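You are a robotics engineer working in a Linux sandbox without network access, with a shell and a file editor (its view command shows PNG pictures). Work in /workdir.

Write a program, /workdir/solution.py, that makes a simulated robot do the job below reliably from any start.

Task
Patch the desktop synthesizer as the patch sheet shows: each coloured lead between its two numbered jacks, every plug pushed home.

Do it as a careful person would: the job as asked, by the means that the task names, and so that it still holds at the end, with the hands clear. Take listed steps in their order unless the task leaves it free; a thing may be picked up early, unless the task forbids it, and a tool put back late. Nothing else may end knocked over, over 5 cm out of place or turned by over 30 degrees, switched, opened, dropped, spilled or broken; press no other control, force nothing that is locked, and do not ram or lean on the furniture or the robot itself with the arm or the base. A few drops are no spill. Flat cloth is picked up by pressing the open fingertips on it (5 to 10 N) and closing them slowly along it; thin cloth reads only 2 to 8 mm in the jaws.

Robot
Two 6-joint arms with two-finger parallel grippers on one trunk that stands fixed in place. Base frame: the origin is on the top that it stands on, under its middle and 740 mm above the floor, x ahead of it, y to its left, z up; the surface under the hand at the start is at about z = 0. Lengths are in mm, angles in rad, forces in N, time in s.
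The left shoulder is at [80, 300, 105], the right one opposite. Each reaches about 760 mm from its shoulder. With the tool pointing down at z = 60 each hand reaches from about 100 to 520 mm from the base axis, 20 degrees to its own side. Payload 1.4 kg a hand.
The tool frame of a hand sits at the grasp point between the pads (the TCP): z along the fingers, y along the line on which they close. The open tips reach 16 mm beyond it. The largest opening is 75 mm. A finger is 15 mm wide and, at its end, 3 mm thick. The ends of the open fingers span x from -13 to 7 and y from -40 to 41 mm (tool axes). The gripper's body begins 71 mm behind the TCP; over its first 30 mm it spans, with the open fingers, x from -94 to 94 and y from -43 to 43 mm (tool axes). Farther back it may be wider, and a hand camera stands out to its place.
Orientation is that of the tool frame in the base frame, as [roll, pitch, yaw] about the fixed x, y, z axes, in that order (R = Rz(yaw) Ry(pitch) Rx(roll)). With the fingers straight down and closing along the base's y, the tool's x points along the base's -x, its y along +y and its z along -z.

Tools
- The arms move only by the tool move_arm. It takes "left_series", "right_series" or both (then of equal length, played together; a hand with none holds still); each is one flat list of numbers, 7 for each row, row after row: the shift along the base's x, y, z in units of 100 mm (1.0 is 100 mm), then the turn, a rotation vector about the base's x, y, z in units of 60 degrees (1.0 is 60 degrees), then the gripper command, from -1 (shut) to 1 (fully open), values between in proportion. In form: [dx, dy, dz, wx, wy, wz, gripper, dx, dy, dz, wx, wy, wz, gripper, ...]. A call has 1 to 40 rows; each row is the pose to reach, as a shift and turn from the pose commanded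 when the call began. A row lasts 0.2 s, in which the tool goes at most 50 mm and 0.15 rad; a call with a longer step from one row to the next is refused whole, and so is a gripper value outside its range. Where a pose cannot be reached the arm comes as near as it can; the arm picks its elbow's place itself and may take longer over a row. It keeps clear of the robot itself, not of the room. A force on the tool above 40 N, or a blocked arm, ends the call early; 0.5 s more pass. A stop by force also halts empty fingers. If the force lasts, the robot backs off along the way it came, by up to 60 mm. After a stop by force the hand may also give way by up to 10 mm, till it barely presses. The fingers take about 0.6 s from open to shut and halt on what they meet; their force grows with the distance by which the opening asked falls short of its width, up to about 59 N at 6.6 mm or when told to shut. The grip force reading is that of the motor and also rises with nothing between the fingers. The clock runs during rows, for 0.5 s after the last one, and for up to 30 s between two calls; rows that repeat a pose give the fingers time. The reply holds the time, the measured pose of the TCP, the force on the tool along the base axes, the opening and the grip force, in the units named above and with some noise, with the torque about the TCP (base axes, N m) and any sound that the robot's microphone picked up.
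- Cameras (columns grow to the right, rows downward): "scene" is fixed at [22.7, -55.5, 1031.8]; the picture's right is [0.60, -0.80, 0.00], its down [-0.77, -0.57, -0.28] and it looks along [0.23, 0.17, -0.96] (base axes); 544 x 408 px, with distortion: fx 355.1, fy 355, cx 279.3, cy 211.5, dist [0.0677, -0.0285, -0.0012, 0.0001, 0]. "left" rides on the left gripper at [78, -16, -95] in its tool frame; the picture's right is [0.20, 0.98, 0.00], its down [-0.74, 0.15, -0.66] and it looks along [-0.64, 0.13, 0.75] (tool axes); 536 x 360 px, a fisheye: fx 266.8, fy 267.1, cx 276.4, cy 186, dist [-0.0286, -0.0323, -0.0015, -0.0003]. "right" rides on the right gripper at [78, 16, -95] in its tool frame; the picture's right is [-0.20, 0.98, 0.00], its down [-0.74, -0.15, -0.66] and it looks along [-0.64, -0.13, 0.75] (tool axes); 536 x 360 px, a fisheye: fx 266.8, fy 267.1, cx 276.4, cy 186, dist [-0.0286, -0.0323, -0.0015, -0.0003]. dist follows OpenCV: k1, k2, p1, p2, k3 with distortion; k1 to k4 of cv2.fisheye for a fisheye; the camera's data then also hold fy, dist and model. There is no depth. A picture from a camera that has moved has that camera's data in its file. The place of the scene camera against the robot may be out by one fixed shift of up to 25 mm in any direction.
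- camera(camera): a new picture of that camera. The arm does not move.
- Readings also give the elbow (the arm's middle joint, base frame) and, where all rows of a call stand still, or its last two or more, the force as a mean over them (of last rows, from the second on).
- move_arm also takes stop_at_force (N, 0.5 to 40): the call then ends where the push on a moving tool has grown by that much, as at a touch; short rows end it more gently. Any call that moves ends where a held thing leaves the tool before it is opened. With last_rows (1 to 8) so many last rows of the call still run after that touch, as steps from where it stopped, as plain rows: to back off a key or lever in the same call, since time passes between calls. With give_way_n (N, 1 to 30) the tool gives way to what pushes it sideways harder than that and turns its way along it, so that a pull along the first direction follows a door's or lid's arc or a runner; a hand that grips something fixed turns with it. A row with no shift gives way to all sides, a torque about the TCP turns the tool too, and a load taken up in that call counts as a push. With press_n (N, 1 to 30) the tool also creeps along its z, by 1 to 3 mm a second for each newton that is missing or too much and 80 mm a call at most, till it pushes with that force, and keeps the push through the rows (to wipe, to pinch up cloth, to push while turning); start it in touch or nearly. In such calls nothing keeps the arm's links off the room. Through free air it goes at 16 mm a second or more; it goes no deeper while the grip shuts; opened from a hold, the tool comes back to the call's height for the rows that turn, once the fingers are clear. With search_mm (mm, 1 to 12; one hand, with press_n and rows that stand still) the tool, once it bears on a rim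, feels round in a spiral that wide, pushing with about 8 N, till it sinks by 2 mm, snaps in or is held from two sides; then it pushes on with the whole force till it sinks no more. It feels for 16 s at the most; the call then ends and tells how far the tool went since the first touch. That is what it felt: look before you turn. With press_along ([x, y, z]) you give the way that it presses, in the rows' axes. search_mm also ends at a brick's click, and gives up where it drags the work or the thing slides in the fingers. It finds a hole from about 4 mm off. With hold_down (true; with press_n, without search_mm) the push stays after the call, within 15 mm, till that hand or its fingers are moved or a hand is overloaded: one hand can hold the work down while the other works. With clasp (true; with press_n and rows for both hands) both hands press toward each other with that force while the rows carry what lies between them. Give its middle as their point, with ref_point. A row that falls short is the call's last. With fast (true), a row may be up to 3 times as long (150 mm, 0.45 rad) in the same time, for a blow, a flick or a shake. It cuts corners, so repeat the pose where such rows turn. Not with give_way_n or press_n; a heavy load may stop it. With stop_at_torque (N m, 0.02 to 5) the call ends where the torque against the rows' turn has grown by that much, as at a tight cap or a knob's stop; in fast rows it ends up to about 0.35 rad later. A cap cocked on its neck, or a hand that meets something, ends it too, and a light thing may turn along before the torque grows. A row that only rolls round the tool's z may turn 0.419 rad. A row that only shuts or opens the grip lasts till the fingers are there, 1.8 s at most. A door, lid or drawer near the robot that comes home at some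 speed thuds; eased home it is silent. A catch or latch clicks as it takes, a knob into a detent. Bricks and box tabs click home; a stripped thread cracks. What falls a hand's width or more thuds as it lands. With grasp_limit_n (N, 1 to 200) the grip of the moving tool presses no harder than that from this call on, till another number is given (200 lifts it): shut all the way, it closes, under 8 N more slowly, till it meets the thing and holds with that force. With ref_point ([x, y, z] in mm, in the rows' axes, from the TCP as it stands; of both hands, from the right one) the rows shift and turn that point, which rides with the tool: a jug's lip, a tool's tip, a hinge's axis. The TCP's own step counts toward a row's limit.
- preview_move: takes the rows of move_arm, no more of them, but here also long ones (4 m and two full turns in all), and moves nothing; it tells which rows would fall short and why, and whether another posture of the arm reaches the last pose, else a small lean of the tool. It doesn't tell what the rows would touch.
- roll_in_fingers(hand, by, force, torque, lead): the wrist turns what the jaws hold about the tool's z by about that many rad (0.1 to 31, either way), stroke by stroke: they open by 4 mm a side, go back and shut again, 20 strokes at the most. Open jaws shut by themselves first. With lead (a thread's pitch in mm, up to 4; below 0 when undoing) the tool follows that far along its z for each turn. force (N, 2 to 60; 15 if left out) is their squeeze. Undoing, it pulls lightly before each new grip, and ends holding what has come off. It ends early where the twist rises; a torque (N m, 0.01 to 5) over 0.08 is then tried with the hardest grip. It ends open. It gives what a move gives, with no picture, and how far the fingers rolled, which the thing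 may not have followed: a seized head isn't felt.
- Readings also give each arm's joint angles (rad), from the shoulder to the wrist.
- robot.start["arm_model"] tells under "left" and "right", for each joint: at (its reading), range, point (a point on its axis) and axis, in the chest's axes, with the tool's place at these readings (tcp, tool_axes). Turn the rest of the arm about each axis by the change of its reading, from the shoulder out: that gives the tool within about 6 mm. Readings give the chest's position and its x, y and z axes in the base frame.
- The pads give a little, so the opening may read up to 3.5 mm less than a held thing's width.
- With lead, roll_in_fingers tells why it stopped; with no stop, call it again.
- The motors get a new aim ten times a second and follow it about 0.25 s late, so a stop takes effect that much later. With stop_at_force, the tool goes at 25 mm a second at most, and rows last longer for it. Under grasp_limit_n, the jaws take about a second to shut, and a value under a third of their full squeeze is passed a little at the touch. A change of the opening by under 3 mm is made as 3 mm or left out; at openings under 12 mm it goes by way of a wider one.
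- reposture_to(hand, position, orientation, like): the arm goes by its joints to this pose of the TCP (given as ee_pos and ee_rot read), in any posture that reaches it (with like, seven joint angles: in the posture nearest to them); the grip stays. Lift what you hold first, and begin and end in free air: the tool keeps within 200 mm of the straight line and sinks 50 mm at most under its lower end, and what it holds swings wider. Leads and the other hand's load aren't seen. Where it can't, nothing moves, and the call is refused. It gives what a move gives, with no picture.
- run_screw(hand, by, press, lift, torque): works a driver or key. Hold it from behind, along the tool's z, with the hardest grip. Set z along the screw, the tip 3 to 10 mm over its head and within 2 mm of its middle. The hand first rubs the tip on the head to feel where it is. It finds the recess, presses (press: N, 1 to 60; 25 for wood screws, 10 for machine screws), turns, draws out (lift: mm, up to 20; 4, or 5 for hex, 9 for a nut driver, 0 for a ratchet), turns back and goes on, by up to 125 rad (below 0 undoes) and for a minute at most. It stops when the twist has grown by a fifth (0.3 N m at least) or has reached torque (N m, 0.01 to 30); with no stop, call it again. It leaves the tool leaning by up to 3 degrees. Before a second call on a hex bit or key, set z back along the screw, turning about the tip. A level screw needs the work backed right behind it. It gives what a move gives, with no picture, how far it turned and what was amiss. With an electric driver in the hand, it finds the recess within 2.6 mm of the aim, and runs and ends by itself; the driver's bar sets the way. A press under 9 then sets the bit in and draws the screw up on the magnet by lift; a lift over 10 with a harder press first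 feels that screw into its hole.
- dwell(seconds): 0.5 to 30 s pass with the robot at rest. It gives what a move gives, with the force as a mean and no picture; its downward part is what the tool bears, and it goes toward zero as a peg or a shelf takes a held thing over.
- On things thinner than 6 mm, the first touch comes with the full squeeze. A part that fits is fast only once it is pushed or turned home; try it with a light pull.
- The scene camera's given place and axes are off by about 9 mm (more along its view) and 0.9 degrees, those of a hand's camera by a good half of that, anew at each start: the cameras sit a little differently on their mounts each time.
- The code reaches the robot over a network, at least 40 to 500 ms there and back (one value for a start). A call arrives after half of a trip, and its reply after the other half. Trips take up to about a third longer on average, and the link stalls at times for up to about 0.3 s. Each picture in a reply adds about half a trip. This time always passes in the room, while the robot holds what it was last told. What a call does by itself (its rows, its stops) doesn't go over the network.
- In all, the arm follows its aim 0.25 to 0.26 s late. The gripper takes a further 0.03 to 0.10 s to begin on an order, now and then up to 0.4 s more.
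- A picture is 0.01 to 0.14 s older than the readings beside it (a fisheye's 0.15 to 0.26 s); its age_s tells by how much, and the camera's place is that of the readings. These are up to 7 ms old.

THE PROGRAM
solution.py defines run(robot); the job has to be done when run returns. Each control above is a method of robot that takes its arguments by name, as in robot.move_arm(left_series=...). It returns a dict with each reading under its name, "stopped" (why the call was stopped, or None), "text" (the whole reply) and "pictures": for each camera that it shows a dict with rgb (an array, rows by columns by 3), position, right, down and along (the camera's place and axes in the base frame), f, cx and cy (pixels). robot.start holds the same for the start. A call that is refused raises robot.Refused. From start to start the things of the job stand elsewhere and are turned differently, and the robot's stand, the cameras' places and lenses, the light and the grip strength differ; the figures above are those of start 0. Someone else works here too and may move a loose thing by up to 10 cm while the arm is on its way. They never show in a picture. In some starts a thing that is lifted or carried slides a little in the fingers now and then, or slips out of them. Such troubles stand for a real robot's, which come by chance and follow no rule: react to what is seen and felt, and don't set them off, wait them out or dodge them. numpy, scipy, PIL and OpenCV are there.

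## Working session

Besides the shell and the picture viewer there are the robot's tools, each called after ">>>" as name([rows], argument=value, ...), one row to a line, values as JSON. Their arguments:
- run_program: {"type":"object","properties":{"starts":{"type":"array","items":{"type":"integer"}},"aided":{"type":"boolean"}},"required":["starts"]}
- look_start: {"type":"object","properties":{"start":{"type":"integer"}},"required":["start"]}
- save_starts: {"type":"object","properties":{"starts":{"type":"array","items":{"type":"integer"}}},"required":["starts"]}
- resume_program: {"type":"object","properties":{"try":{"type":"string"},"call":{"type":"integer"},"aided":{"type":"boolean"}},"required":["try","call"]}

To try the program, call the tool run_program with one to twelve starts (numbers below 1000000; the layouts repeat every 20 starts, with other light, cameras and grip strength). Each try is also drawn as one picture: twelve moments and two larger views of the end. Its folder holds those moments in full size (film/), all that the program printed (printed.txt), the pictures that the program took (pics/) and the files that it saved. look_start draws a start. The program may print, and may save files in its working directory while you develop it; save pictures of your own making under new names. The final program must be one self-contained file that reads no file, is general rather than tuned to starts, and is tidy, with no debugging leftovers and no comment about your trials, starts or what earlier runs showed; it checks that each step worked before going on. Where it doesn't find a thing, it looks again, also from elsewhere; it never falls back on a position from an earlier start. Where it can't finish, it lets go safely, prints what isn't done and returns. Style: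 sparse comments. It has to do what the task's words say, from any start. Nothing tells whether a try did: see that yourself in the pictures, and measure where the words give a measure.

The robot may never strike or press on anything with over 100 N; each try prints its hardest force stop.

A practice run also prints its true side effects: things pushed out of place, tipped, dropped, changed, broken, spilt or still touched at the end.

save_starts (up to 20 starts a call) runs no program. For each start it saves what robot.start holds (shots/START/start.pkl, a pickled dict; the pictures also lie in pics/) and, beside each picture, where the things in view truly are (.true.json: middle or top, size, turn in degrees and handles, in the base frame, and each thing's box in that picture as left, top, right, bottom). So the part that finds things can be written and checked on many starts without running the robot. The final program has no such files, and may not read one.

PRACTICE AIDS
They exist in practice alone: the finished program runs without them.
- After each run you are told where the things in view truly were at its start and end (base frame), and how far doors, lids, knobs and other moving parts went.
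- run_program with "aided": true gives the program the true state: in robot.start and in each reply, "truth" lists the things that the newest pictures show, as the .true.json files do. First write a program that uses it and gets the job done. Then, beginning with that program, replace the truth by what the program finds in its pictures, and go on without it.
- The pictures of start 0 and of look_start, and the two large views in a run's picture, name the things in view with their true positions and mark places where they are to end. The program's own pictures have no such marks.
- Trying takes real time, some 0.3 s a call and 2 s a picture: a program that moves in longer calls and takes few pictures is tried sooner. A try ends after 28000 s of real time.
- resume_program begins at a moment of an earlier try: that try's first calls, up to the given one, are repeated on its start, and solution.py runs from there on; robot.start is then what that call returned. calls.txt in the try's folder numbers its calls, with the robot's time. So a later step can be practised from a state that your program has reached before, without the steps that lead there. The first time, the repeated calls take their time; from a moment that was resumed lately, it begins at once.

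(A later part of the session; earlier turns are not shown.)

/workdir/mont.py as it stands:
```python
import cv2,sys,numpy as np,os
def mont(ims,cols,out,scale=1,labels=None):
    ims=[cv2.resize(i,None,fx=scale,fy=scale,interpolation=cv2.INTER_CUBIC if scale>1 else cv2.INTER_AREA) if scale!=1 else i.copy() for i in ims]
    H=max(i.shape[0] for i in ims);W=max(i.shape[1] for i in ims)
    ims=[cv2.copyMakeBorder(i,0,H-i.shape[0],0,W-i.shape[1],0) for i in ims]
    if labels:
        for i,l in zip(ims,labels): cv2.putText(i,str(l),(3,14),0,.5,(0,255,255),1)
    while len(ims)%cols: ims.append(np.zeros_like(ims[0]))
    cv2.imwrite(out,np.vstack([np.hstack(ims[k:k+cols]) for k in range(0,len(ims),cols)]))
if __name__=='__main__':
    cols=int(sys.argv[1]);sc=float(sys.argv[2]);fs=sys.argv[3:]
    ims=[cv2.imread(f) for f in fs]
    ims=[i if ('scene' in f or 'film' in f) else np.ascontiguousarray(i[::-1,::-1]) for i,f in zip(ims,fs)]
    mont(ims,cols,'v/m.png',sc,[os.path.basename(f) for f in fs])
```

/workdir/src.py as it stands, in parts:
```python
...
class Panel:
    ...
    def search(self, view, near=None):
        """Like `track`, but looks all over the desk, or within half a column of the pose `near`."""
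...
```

View /workdir/v/m.png

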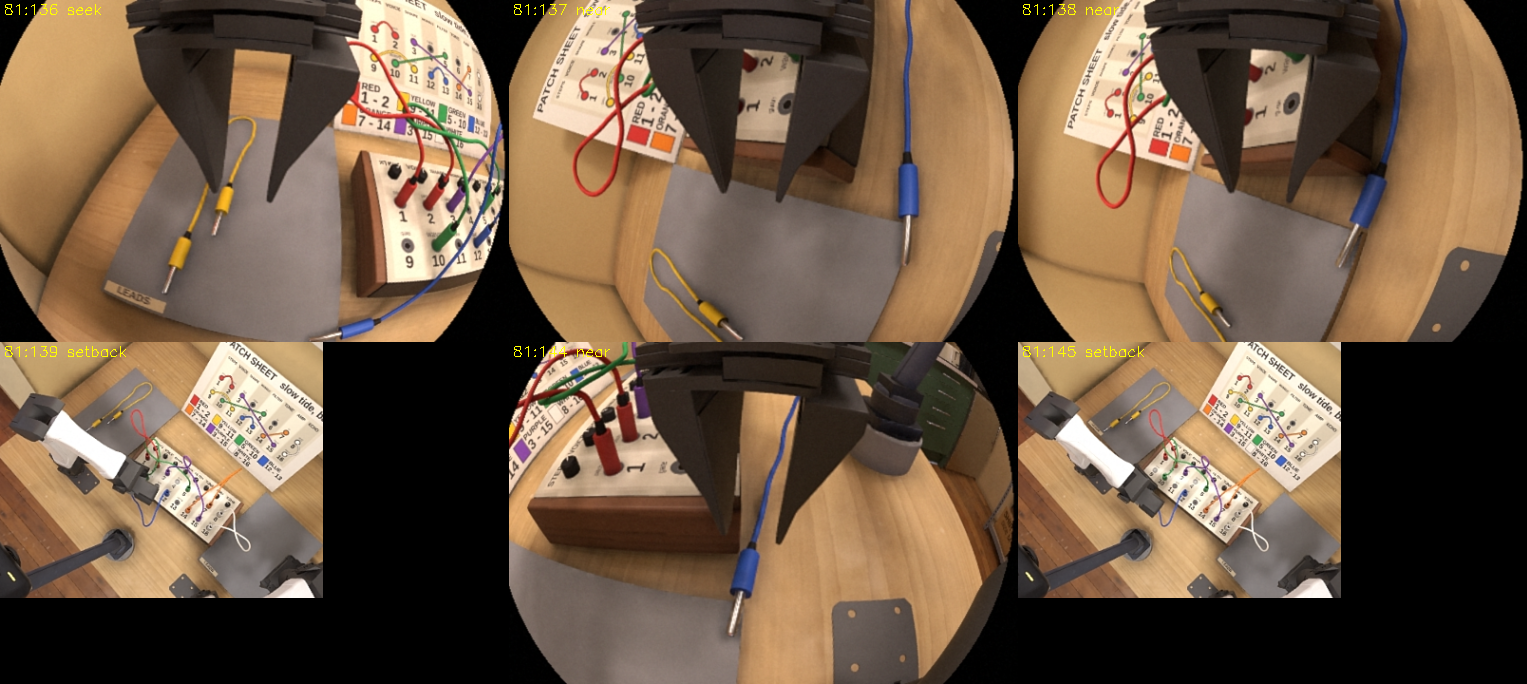

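```bash
cd /workdir && cat > sp.py <<'E'
import sys,glob,re
run=sys.argv[1]
for col,j in [a.split(':') for a in sys.argv[2:]]:
  print('==',run,col,j)
  for d in sorted(glob.glob(f'runs/{run}_start*')):
    L=open(d+'/log.txt').read().split('\n'); out=[];on=0
    for l in L:
        b=re.sub(r'\s+',' ',l.split(']',1)[-1]).strip()
        if b.startswith(f'PICK {col} {j} '):
            if on: break
            on=1; out.append(b[len(f'PICK {col} {j} '):])
        elif on:
            if b.startswith('near'): out.append('near '+b.split('] ')[1])
            if b.startswith('grasp'): g=b
            if b.startswith('shut'): out.append(g+' '+b)
            if b.startswith('held'): w=b.split(); out.append(f'h {float(w[2]):.0f}/{float(w[6]):.0f}') if not any(o.startswith('t ') for o in out) else 0
            if b.startswith('touched'): w=b.split(); out.append(f't {float(w[2]):.0f}/{float(w[4]):.0f}')
            if b.startswith('SETBACK'): out.append('XX '+b[-22:]); break
            if b.startswith('IN '): out.append(b.split()[-1]); break
    print(d[-2:],' | '.join(out))
E
python sp.py 022 blue:13; python sp.py 024 blue:13 orange:7
```

```text
== 022 blue 13
61 [-71.5 231.8 -19.8] -47 27 | near -51 22 0.84 32 | grasp [65.9 4. 0. ] shut [-1.9 -0.4 -4.6] 12.80 | h 65/19 | h 65/19 | t 66/19 | True
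62 [-53.2 240. -35.8] -31 0 | near -29 7 0.93 10 | grasp [73.5 12. 1.3] shut [ 1.6 0.7 -0.5] 12.70 | h 73/21 | h 73/21 | t 80/21 | True
63 [-68.3 230.8 -28.2] -50 14 | near -52 20 0.99 21 | grasp [72. 4. 0.5] shut [-0.9 -0.7 -6.5] 12.90 | h 72/18 | h 72/18 | t 71/18 | True
64 [-69.6 225.4 -27.4] -55 14 | near -57 24 1.00 24 | grasp [68.1 4. 1. ] shut [-0.5 -0.4 -6.4] 12.80 | h 68/17 | h 67/17 | t 67/17 | True
65 [-67. 229.8 -34.1] -52 6 | near -56 16 0.95 21 | grasp [75.7 -4. 2.8] shut [-4.2 1.4 -2.9] 12.90 | h 75/15 | h 75/19 | t 68/18 | True
66 [ 34.7 254. -29.1] -63 12 | near -66 18 0.89 20 | grasp [61.7 0. 0. ] shut [ 3.7 -14.5 12.5] 0.00 | XX ue 13 the grasp missed
67 
68 [-65.3 229.7 -34.3] -48 4 | near -50 17 0.98 20 | grasp [71. 8. 0.6] shut [-0.4 0.1 -5.3] 12.60 | h 71/18 | h 70/18 | t 67/18 | True
69 [-66.1 231.5 -30.7] -45 7 | near -47 15 1.00 17 | grasp [73.2 8. 0.3] shut [-0. -0.9 -3.5] 12.80 | h 74/20 | h 73/20 | t 70/20 | True
70 [-60.5 237.5 -28.7] -38 7 | near -39 6 0.94 11 | grasp [78.2 12. 0.1] shut [-0.1 0.4 -3.7] 12.90 | h 77/18 | h 78/19 | t 70/18 | True
71 [-60.2 237.2 -33.1] -35 3 | near -33 8 1.00 12 | grasp [76.9 12. 1.1] shut [-1.3 0.4 -3.1] 12.80 | h 76/24 | h 77/24 | t 79/25 | True
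72 [-70.1 229.6 -30.5] -54 6 | near -57 19 0.96 20 | grasp [61.1 0. 0. ] shut [-5.3 2.4 0.9] 12.80 | h 58/15 | h 60/16 | t 58/16 | True
== 024 blue 13
75 [-66. 217.3 -29.1] -11 13 | near -13 10 0.95 12 | grasp [71.9 20. 1. ] shut [-0.3 -2.9 -3.5] 12.60 | h 72/23 | h 72/23 | t 73/23 | True
76 [-76.6 202.9 -29.6] -44 10 | near -43 26 1.00 20 | grasp [63.2 0. 0.4] shut [-2.8 0.9 -5. ] 12.70 | h 62/18 | h 62/18 | t 61/18 | True
77 [-74.7 205.6 -29.6] -25 12 | near -22 19 1.00 25 | grasp [70.2 36. 3.8] shut [-0.8 -0.8 -1.1] 12.80 | h 70/20 | h 70/20 | t 70/20 | True
78 [-102.1 189.9 -33.1] -77 3 | near -73 -5 0.82 7 | grasp [ 71. -20. 1.] shut [ 1.6 1.1 -5.1] 12.60 | h 70/13 | h 71/18 | t 107/27 | XX s badly in the fingers
79 [ -7.2 199.7 -34.7] -8 0 | near -9 5 1.00 3 | grasp [77.4 28. 13.1] shut [ 1.6 -0.7 0.8] 2.50 | XX ue 13 the grasp missed
80 [-103.4 179. -41.9] -79 -10 | near -81 -2 1.00 -3 | grasp [ 75. -12. 0.] shut [-6.7 -0.2 -0.2] 12.80 | h 75/20 | h 75/21 | t 96/23 | XX s badly in the fingers
81 [-102. 187.6 -33. ] -71 -14 | near -71 -30 0.98 -12 | XX was stopped on its way
82 [-86.5 204.9 -33.6] 157 8 | XX was stopped on its way
83 [-72.7 199.3 -29.8] -38 12 | near -37 26 0.94 28 | grasp [75.4 16. 1.4] shut [-6.8 -0.1 -5.6] 12.60 | h 74/13 | h 74/15 | t 111/33 | XX s badly in the fingers
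84 [-100.7 184.6 -34.7] -72 1 | near -72 0 0.90 8 | grasp [ 83. -20. 2.] shut [-1.9 1.9 -2.5] 12.80 | h 82/17 | h 82/17 | t 112/30 | XX s badly in the fingers
85 [-66.5 196.7 -28.1] -29 11 | near -28 22 0.99 26 | grasp [79.1 36. 7.2] shut [7.7 6.9 3.9] 0.00 | XX ue 13 the grasp missed
86 [-87. 192. -28.4] -51 21 | near -51 24 0.95 27 | grasp [73.2 -8. 0.5] shut [ 1.8 6. -3.4] 12.70 | h 72/18 | h 72/18 | t 71/18 | True
== 024 orange 7
75 [ 19. -255.2 -33.9] 38 1 | near 40 0 0.92 7 | grasp [75. -4. 0.3] shut [ 3. -2.3 -2.8] 12.90 | h 75/20 | h 75/20 | t 88/21 | XX s badly in the fingers
76 [ 18. -260.9 -35.1] 38 -3 | near 42 -1 0.95 3 | grasp [75. -4. 0.] shut [ 3.7 -2.1 -2.8] 12.70 | h 75/21 | h 75/21 | t 87/22 | XX s badly in the fingers
77 [ 22.3 -257.5 -41.6] 37 -4 | near 41 0 0.96 5 | grasp [75. -8. 1.3] shut [ 5.1 -2.6 2.6] 12.60 | h 76/22 | h 75/24 | t 84/24 | True
78 [ 17.2 -258.9 -36.1] 39 -4 | near 40 0 0.90 5 | grasp [71. -8. 0.7] shut [ 2.3 -1.6 -2.2] 12.60 | h 71/21 | h 72/21 | t 80/21 | True
79 [ 17.6 -258.1 -36.9] 39 -4 | near 41 -3 0.91 4 | grasp [75. -8. 0.6] shut [ 4. -1. 1.] 12.80 | h 75/23 | h 76/22 | t 88/23 | XX s badly in the fingers
80 [ 16.7 -259.3 -34.2] 41 -3 | near 40 0 0.93 2 | grasp [71. -8. 0.7] shut [ 2.6 -1.5 -2.5] 12.80 | h 72/20 | h 71/20 | t 79/20 | True
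81 [ 4.6 -253.1 -25. ] 62 16 | near 62 22 0.84 17 | grasp [59.8 0. 0. ] shut [-0.6 -0.9 -5.1] 12.60 | h 60/19 | h 60/19 | t 62/19 | True
82 [ 18.4 -259.9 -34.3] 37 -1 | near 41 0 0.88 0 | grasp [71. -8. 0.] shut [-0.3 0.4 -4. ] 12.70 | h 71/19 | h 71/19 | t 78/20 | True
83 [ 17.5 -260.4 -33.7] 39 -3 | near 41 0 0.88 4 | grasp [75. -4. 0.] shut [ 4.5 -2.5 -2.8] 12.60 | h 75/21 | h 75/22 | t 84/23 | True
84 [ 6.3 -255.2 -24.3] 62 14 | near 64 19 0.83 17 | grasp [58.4 0. 0. ] shut [-0.2 -1.4 -5.9] 12.60 | h 59/18 | h 59/17 | t 59/17 | True
85 [ 16.2 -260.6 -33.5] 39 -3 | near 42 -1 0.93 4 | grasp [71. -8. 0.2] shut [ 2.6 -1.5 -0.9] 12.70 | h 70/22 | h 70/22 | t 78/22 | True
86 [ 5.8 -252.2 -25.7] 63 15 | near 66 18 0.86 20 | grasp [59.3 0. 0. ] shut [-0.9 0.1 -5.3] 12.70 | h 60/18 | h 60/18 | t 59/18 | True
```

```bash
cd /workdir && cat dp.py; python dp.py 024 | head -100
```

```text
import sys,glob,re,pickle,numpy as np
rows={}
for run in sys.argv[1:]:
  for rd in sorted(glob.glob(f'runs/{run}_start*')):
    nn=0
    for l in open(rd+'/log.txt'):
        if m:=re.search(r'PICK (\S+) (\d+) \[.*\] (\S+) (\S+)',l): cur=(m[1],int(m[2])); nn=0; d0=m[4]
        if m:=re.search(r'pic (\d+) . (\S+)',l): pic,tag=int(m[1]),m[2]; nn+=tag=='near'
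        if (m:=re.search(r'   near \[(.*?)\] (\S+) (\S+) (\S+) (\S+)',l)):
            d=pickle.load(open(f'{rd}/d/{pic:03d}.pkl','rb')); c=np.array(m[1].split(),float)
            T=[x for x in d['truth'] if x[0]==cur[0]]
            if T:
                x=min(T,key=lambda x:np.linalg.norm(np.array(x[1])-c))
                if np.linalg.norm(np.array(x[1])-c)<45: rows.setdefault(cur,[]).append(f"{90-x[2]}/{x[1][2]:.0f}:{m[3]}{'b' if nn>1 else ''}")
for k,v in rows.items(): print(k,' '.join(v))
('red', 1) 0/15:-2b 0/15:-1b 0/15:-1b 0/15:0b 0/15:0b 0/15:-1b 0/15:-1b 0/15:-3b 0/15:0b 0/15:0b 0/15:-2b 0/15:0b
('red', 2) 8/16:2b 8/16:8b 8/16:3b 8/16:10b 8/16:11b 8/16:10b 7/16:9b 8/16:12b 8/16:17b 8/58:16b 8/58:3b 8/16:9b 8/16:5b 8/16:11b
('orange', 14) 0/15:-1b 0/15:-1b 0/15:-1b 0/15:2b 0/15:-6b 0/15:-2b 0/15:-1b 0/15:0b 32/21:34b 0/15:0b 0/15:0b 0/15:-4b 0/15:-1b
('orange', 7) 0/15:0b 0/15:3b 0/15:-1b 0/15:0b 0/15:0b 0/15:0b 0/15:-3b 0/15:7b 0/15:0b 20/22:22b 0/15:0b 0/15:0b 20/22:19b 0/15:-1b 20/23:18b
('green', 10) 0/15:0b 0/15:-1b 0/15:-3b 0/15:-2b 0/15:-3b 0/15:-2b 0/15:-5b 0/15:-4b 0/15:0b 0/15:-3b 0/15:-1b 0/15:-3b
('green', 5) 8/16:-4b 8/16:5b 8/16:4b 8/16:2b 8/16:6b 8/16:4b 8/16:5b 8/16:5b 8/16:0b 8/16:4b 8/16:5b 14/19:-5b
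('blue', 12) 0/15:0b 0/15:0b 0/15:0b 0/15:0b 0/15:0b 0/15:-1b 0/15:0b 0/15:1b 0/15:3b 0/15:3b 0/15:0b 0/15:0b
('blue', 13) 10/17:10b 29/27:26b 25/25:19b 0/11:-5b 17/21:9b 11/9:5b 31/20:20b -6/10:-2b 19/22:12b -7/10:-30b -7/10:-11 -7/10:-6 -7/10:-13 -7/10:-12 -7/10:-13 -7/10:-11 -7/10:-12 29/27:24b 31/28:26b -3/11:0b 8/16:6b 29/27:22b 29/27:26b 28/27:24b
('yellow', 9) 0/15:-1b 0/15:0b 0/15:0b 0/15:-1b 0/15:-1b 0/15:-1b 0/15:-1b 0/15:0b 0/15:-3b 0/15:0b
('yellow', 11) 8/16:2b 8/16:10b 8/16:7 2/15:5b 8/16:11 8/16:17b 8/16:0b 8/16:16b 8/16:9b 8/16:11b
('purple', 15) 0/15:2b 0/15:-6b 0/15:0b 0/15:-1b 0/15:2b 0/15:-4b 0/15:0b
```

```bash
cd /workdir && for s in 78 80 83 84; do m=$(awk '/PICK blue 13/{f=1} f&&/pic .* held/{print $3; exit}' runs/024_start$s/log.txt); echo -n "$s:$((m-1))-$((m+2)) "; done > /tmp/sel; python pk.py 024 4 0.72 nomark $(cat /tmp/sel); for s in 78 80 83 84; do awk '/PICK blue 13/{f=1} f&&/pic .* held/{g=1} g{print} g&&/SETBACK/{exit}' runs/024_start$s/log.txt | grep -E "mv|gauge|carry|stance" | sed -e 's/  */ /g' -e 's/lag \[[^]]*\]//' | cut -c1-110; done
```

```text
[853.7] stance [16. 42.5 29. ] 0.00
[853.7] carry 2 55.00
[861.8] mv l [225.4 -19.4 104.9]  F [-0.9 -4.7 1.4] w 12.60
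[864.5] mv l [224.1 -19.5 92.6]  F [-1.7 3.4 0.9] w 12.60
[866.1] mv l [219.4 -20. 86. ]  F [-3.1 3.9 2.6] w 12.60
[866.1] pic 146 l gauge
[866.1] gauge [-67.6 -16.6 -12.3] 22
[860.2] stance [16. 44. 29.] 0.26
[860.2] carry 2 55.00
[869.3] mv l [275.8 36.6 111.5]  F [ 0.2 -2.7 1.1] w 12.80
[872.6] mv l [275.1 35.9 94. ]  F [-1.2 2.5 2.9] w 12.80
[874.4] mv l [275.4 35.5 92.4]  F [-2.8 5.1 5.8] w 12.80
[874.4] pic 141 l gauge
[874.4] gauge [-52.5 -12.5 -6.6] 22
[899.6] stance [16. 44. 29.] 0.19
[899.6] carry 2 42.00
[906.9] mv l [216.5 -62.9 103.5]  F [-0.9 -4.7 -0.1] w 12.60 stops so far: 1, the hardest at 40 N
[909.7] mv l [214.2 -62.8 87.5]  F [-1. 2. 2.2] w 12.60 stops so far: 1, the hardest at 40 N
[911.3] mv l [209.9 -62.4 79.5]  F [-1.8 5.1 0.3] w 12.60 stops so far: 1, the hardest at 40 N
[911.3] pic 166 l gauge
[911.3] gauge [-74.8 -15.6 -12.1] 22
[725.1] stance [-8. 44. 29.] 1.74
[725.1] carry 2 15.00
[733.0] mv l [282.5 101.7 106.6]  F [-2.5 -0.4 0.2] w 12.80
[735.5] mv l [281.6 102.1 82.4]  F [-3.1 3.3 2.8] w 12.80
[737.1] mv l [283.4 101.2 78.1]  F [-2.5 2.3 4.8] w 12.80
[737.1] pic 140 l gauge
[737.1] gauge [-60.7 -2.8 -11.8] 22
```

View /workdir/v/m.png

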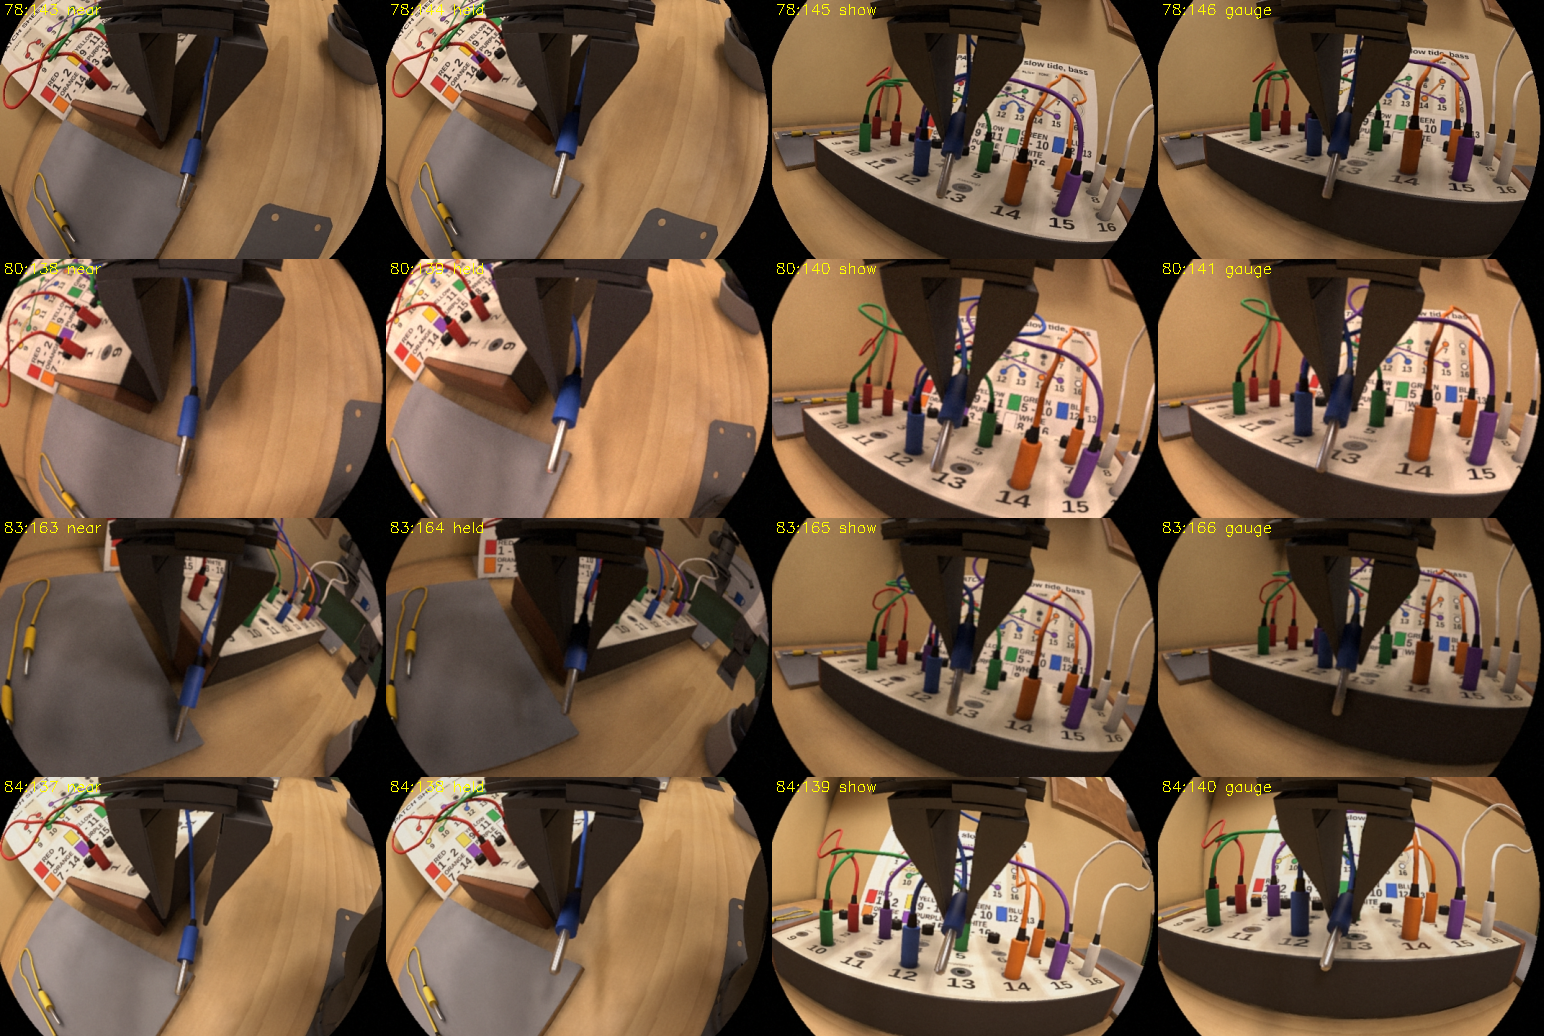

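```bash
cd /workdir && cat > lg.sh <<'E'
#!/bin/bash
# lg.sh RUN start t0 t1
awk -v a=$3 -v b=$4 '{t=substr($1,2)+0} t>=a&&t<=b' runs/$1_start$2/log.txt | grep -vE "track|standing|truth|preview" | sed -e 's/  */ /g' -e 's/lag \[[^]]*\]//' -e 's/stops so far.*//' | cut -c1-${5:-150} | uniq
E
chmod +x lg.sh; grep -n "pop" runs/024_start82/log.txt | cut -c1-200; t=$(grep -m1 pop runs/024_start82/log.txt | sed 's/^\[\([0-9]*\).*/\1/'); ./lg.sh 024 82 $((t-10)) $((t+4)); echo; grep -m1 -h "stopped in" runs/024_start83/log.txt runs/024_start86/log.txt | cut -c1-250; ./lg.sh 024 83 140 180
```

```text
561:[457.9]    mv l [258.3  65.4 164.5] lag [ 0.1  0.1 -1.2  0.7 -0.9  0.2] F [-0.4  2.9 -2.6] w 26.00 heard: pop
[448.0] mv l [300.5 81.2 88.4]  F [-1.3 -0.5 30.3] w 13.00
[448.0] push 23 [-4.7 4. 29.5] [-1.3 -0.5 30.3]
[449.7] mv l [297.5 81.2 67.9]  F [ 0.4 -3.1 25.9] w 13.10 heard: snap
[449.7] push 28 [-7.9 4.1 8.9] [ 0.4 -3.1 25.9]
[451.2] mv l [300.1 74.9 74. ]  F [-1. 1.9 1.5] w 13.00
[451.2] pic 78 l let
[451.2] seated 0.50
[453.8] mv l [299.5 75.6 73.8]  F [0.5 0.6 2.4] w 26.00
[455.7] mv l [282.1 82.6 89.9]  F [ 0.9 2.3 -7.9] w 26.00
[457.9] mv l [258.3 65.4 164.5]  F [-0.4 2.9 -2.6] w 26.00 heard: pop
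[460.4] mv l [187.8 76.1 212.5]  F [ 0.4 -1.1 -0.9] w 26.00
[460.4] IN green 5 True
[460.4] pic 79 s green

[174.5]    mv l [307.8  55.7  97.2] lag [ 0.4  1.6  1.3  2.3 -3.8 -0.1] F [-1.2  1.7  0.7] w 0.00 stops so far: 1, the hardest at 40 N stopped in row 2 (left hand): the force on the tool passed its limit at 40 N (the readings are from after the stop)
[641.9]    mv r [281.7  23.6  70.5] lag [ -0.4   7.2   5.9   5.  -10.2   0.3] F [0.  0.4 3.5] w 13.20 heard: snap stops so far: 1, the hardest at 40 N stopped in row 5 (right hand): the force on the tool passed its limit at 40 N (the readings are fro
[140.0] mv l [213.1 250.3 149. ]  F [-1.1 -1.2 0.7] w 25.90
[140.0] pic 27 l seek
[140.0] plug red [-25.4 383.9 -35.3] -52 3 0.91 
[140.0] plug red [ 30.6 144.4 11.2] -42 12 0.81 taken
[140.0] PICK red 2 [-25.4 383.9 -35.3] -52 3
[140.0] grasp [61.1 0. 0. ]
[144.3] mv l [184. 280.8 83.5]  F [-1.5 1.4 1.4] w 25.90
[144.3] pic 28 l near
[146.4] mv l [244.3 326.7 63. ]  F [-2. 0.3 0.2] w 25.90
[146.4] pic 29 l near
[146.4] near [236.8 332.6 17.4] -53 17 0.96 7
[146.4] grasp [60.2 0. 0. ]
[148.8] mv l [238.7 328.9 56.3]  F [ 2.5 -1.7 0.3] w 25.90
[150.6] mv l [238. 332.4 37.2]  F [-0.9 0.1 4.8] w 25.90
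[152.3] mv l [238.4 331.7 35.1]  F [ 1.7 -1.1 4.2] w 11.20
[152.3] shut [ 0.1 2.2 -2.3] 11.20
[153.9] mv l [238.1 332.5 75.2]  F [-0.9 -1. -1.9] w 11.20
[153.9] pic 30 l held
[153.9] held slant 58.03 side 2.50 reach 18.51 grip [ 0.3 -1.2 8.8] clear 0.68 trust 0.94
[153.9] stance [16. 30. 29.] 0.00
[153.9] carry 3 55.00
[160.9] mv l [289.6 27. 114.1]  F [-2.6 2.7 -1.6] w 11.20
[160.9] pic 31 l show
[160.9] held slant 58.44 side 0.64 reach 18.78 grip [ 0.1 -0.4 9. ] clear 0.98 trust 0.98
[163.6] mv l [290.3 26.3 94. ]  F [-1.8 2.1 1.3] w 10.80
[163.6] pic 32 l gauge
[163.6] gauge [ 9.5 74.4 -4.4] 13
[163.6] touched slant 72.19 reach 18.03
[163.6] stance [16. 44. 29.] 0.02
[166.7] mv l [303.6 58.1 105.5]  F [ 1. -0.3 1.7] w 10.80
[166.7] pic 33 l hover
[166.7] held slant 72.18 side -0.78 reach 18.30 grip [-0.6 -0.4 10.3] clear 0.55 trust 0.90
[168.6] mv l [305.2 57.9 106.1]  F [ 0.4 -0.3 1.9] w 10.80
[169.4] mv l [304.6 59.5 105.6]  F [ 0.5 2.3 -1.4] w 10.80
[170.2] mv l [305.1 58. 105.6]  F [-0.9 0.7 -0.9] w 10.80
[171.1] mv l [305.1 58. 106.2]  F [ 0.2 -2. 0.2] w 10.80
[171.9] mv l [304.9 58.3 106.1]  F [ 0.8 -0.9 -0.7] w 10.80
[171.9] miss [-0.1 0.3] 5 [0.3 0.2]
[173.5] mv l [305.3 59.2 94. ]  F [-1.1 1.7 1.3] w 10.80
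[173.5] touch [ 0.9 1.3 -1.4] [-1.1 1.7 1.3]
[174.5] mv l [307.8 55.7 97.2]  F [-1.2 1.7 0.7] w 0.00 
[174.5] pic 34 l land
[174.5] landed red 2 [ 2.5 -4.9 1.5] across [ 2.8 -4.8 1.4] 6.16
[174.5] touched slant 77.00 reach 18.52
[176.8] mv l [306.6 64. 101.9]  F [ 0.3 -1.5 2.1] w 0.00 
[176.8] pic 35 l hover
[176.8] SETBACK red 2 the plug slipped out
[176.8] pic 36 s setback
[179.1] mv l [306.6 64. 101.9]  F [-1.3 -1.4 1.1] w 25.90 
```

```bash
cd /workdir && python pk.py 024 4 0.72 nomark 82:74-81 83:29-31,33-37; ./lg.sh 024 82 420 449 | grep -E "stance|carry|arc|push|touched"; ./lg.sh 024 86 625 642
```

```text
[435.9] pic 76 l arc
[435.9] arc [ 6.6 -0.2 41.6] proud 30.00 lead -1.00
[438.7] pic 77 l arc
[438.7] arc [-4.6 0.5 37.5] proud 21.00 lead -2.42
[443.8] push 7 [-2.1 0.3 36.4] [-1.7 -2.4 14.5]
[445.0] push 13 [-2.4 0.7 35.6] [-1.7 -1.4 21.4]
[446.3] push 18 [-4.3 3.3 30.2] [-2.4 -1.7 24.4]
[448.0] push 23 [-4.7 4. 29.5] [-1.3 -0.5 30.3]
[627.2] mv r [295.2 22. 98.4]  F [2.6 1.5 0.8] w 13.50
[627.2] pic 100 r arc
[627.2] arc [11.2 0.8 39.6] proud 31.00 lead -1.00
[630.3] mv r [280.8 24.3 93.7]  F [2.8 3.1 2.4] w 13.50
[630.3] pic 101 r arc
[630.3] arc [-1.6 0.4 36.4] proud 22.00 lead -2.60
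[633.1] mv r [285.5 22.4 95.2]  F [-3. -5.8 -2.3] w 13.50
[634.1] mv r [285.5 22.4 95.2]  F [-3.2 -4.1 1.3] w 13.00
[635.5] mv r [282.9 23.8 93.1]  F [ 0.1 2.1 11.9] w 13.00
[635.5] push 7 [ 0.6 0.1 35.2] [ 0.1 2.1 11.9]
[636.9] mv r [282.7 22.8 90.5]  F [-1.8 2.7 17.5] w 13.00
[636.9] push 13 [ 0.3 -0.9 32.7] [-1.8 2.7 17.5]
[638.3] mv r [281.6 22. 88.8]  F [-2.4 0.6 22.8] w 13.00
[638.3] push 18 [-0.7 -1.7 30.9] [-2.4 0.6 22.8]
[640.1] mv r [280.8 20.9 83. ]  F [-1.8 -1.1 26.2] w 13.00
[640.1] push 23 [-1.6 -2.9 25.1] [-1.8 -1.1 26.2]
[641.9] mv r [281.7 23.6 70.5]  F [0. 0.4 3.5] w 13.20 heard: snap 
```

View /workdir/v/m.png

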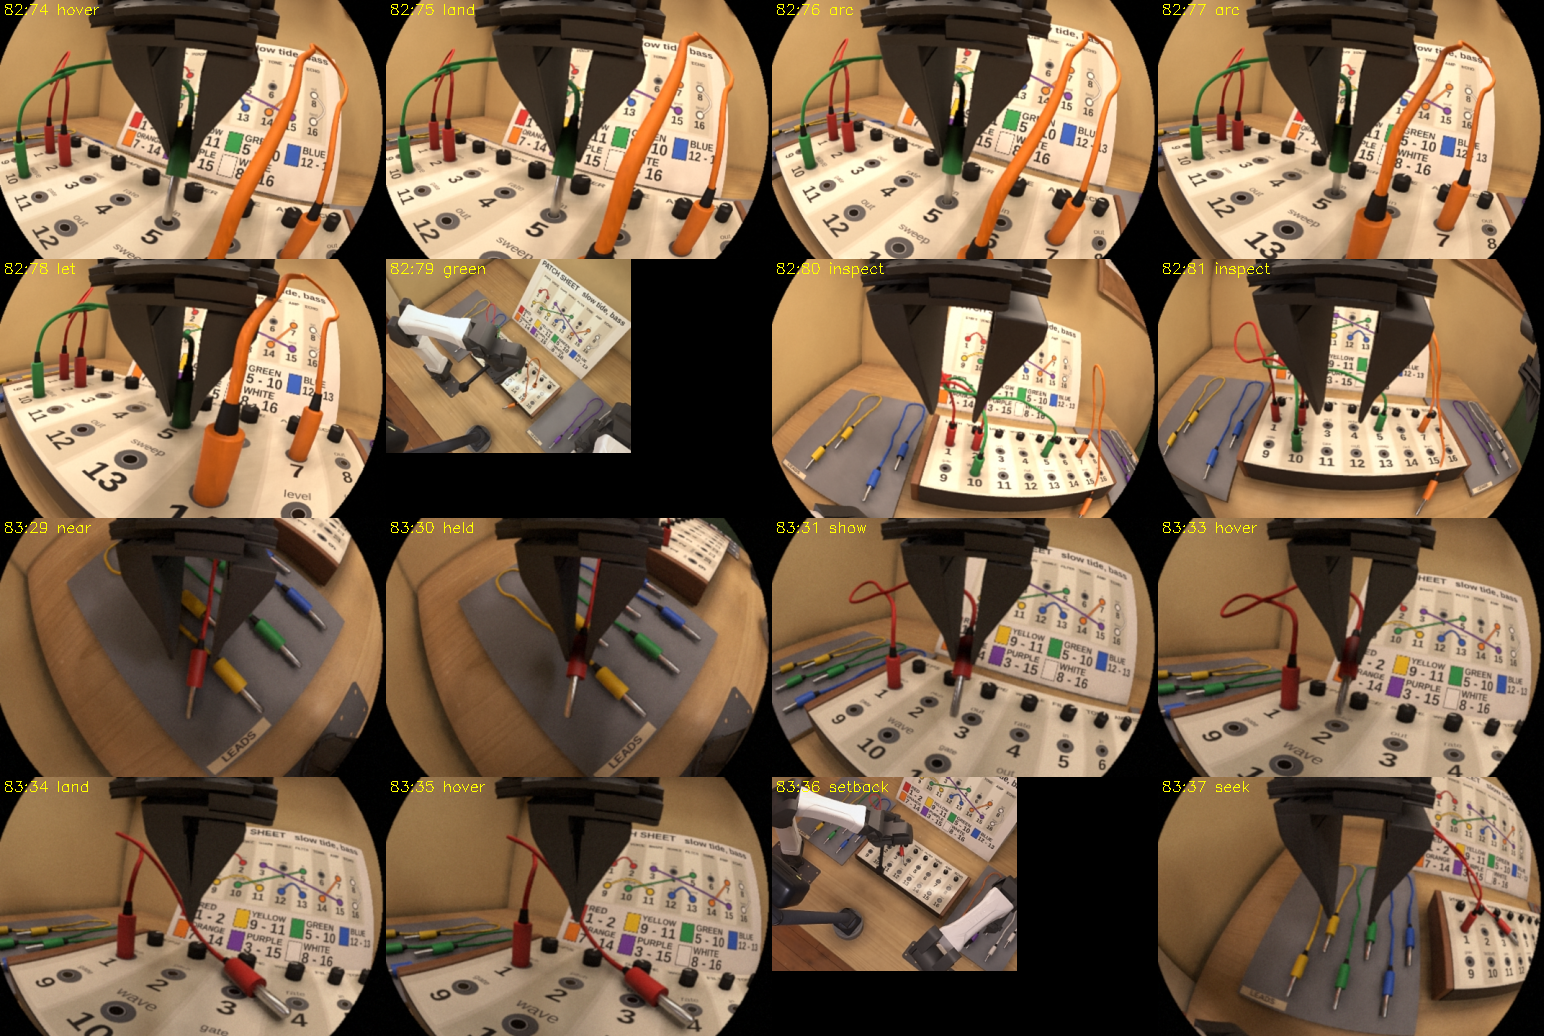

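```bash
cd /workdir && cat > wd.py <<'E'
import sys,glob,re,collections
C=collections.defaultdict(list)
for run in sys.argv[1:]:
  for d in sorted(glob.glob(f'runs/{run}_start*')):
    w=None
    for l in open(d+'/log.txt'):
        if m:=re.search(r'PICK (\S+) (\d+)',l): cur=m[1][:3]+m[2]; w=None
        if m:=re.search(r'shut \[.*\] (\S+)',l): w=float(m[1])
        if w is not None and re.search(r'SETBACK|\] IN ',l):
            C[round(w,1)].append('ok' if 'True' in l else f'{d[-2:]}{cur}:'+l.split()[-1]); w=None
for w in sorted(C): print(w,C[w].count('ok'),[x for x in C[w] if x!='ok'])
E
python wd.py 021 022 024 | cut -c1-260; ./lg.sh 024 83 911 936; python pk.py 024 4 0.72 nomark 83:167-173
```

```text
0.0 0 ['44pur3:missed', '44pur3:missed', '44pur3:missed', '51blu13:missed', '66blu13:missed', '83red2:missed', '85blu13:missed']
2.5 0 ['79blu13:missed']
11.2 0 ['83red2:out']
12.2 2 ['46blu12:mouth', '65red2:out']
12.4 12 ['51blu13:fingers', '64ora7:out']
12.5 40 ['45blu13:out', '61yel11:out']
12.6 143 ['41blu12:mouth', '42pur3:False', '46blu12:out', '67red2:out', '67red2:jack', '67red2:jack', '67ora7:mouth', '70red2:mouth', '70ora14:fingers', '70ora14:out', '70whi16:jack', '71gre5:False', '78blu13:fingers', '83blu13:fingers']
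12.7 123 ['44pur3:reach', '45blu12:out', '45yel11:jack', '45yel11:jack', '51blu12:out', '65red2:else', '65whi8:out', '76ora7:fingers']
12.8 112 ['42gre5:out', '47blu12:False', '47yel11:out', '48blu12:out', '64gre5:False', '79ora7:fingers', '80blu13:fingers', '80yel11:False', '84blu13:fingers']
12.9 23 ['52ora14:out', '65whi16:jack', '75ora7:fingers']
13.0 1 []
15.6 0 ['68ora14:missed']
15.9 0 ['68ora14:missed']
[911.3] mv l [209.9 -62.4 79.5]  F [-1.8 5.1 0.3] w 12.60 
[911.3] pic 166 l gauge
[911.3] gauge [-74.8 -15.6 -12.1] 22
[911.3] touched slant 110.74 reach 32.76
[911.3] SETBACK blue 13 the plug sits badly in the fingers
[911.3] pic 167 s setback
[914.3] mv l [210. -61.9 158.6]  F [ 1. 1.2 -2.5] w 12.60 
[919.2] mv l [210.2 214.2 51.4]  F [ 2. -2.2 1.1] w 12.60 
[921.2] mv l [215.2 206.1 27.2]  F [-1.4 -3.2 6.1] w 12.60 
[922.7] mv l [215.1 207.6 25.3]  F [-0.3 -1.7 5.2] w 25.90 
[924.9] mv l [215.5 208. 147.9]  F [-1.7 -0.3 -3.2] w 25.60 
[928.2] mv l [213.7 251.7 152.1]  F [-2.8 0.7 -3.3] w 25.60 
[928.2] pic 168 l seek
[928.2] plug blue [-46.9 250.4 -36.9] -75 0 0.90 
[928.2] plug blue [54.1 85.9 9. ] -70 -8 0.49 
[928.2] PICK blue 13 [-46.9 250.4 -36.9] -75 0
[928.2] grasp [ 77.4 -16. 2.8]
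[932.9] mv l [277.9 214.4 81.8]  F [1. 1.5 1.2] w 25.60 
[932.9] pic 169 l near
[935.0] mv l [204.8 195.8 60.9]  F [ 2.8 -2. -0.8] w 25.60 
[935.0] pic 170 l near
[935.0] plug blue [-70.6 229.4 -34.6] -101 8 0.54 
[935.0] SETBACK blue 13 its plug is not where it seemed
[935.0] pic 171 s setback
```

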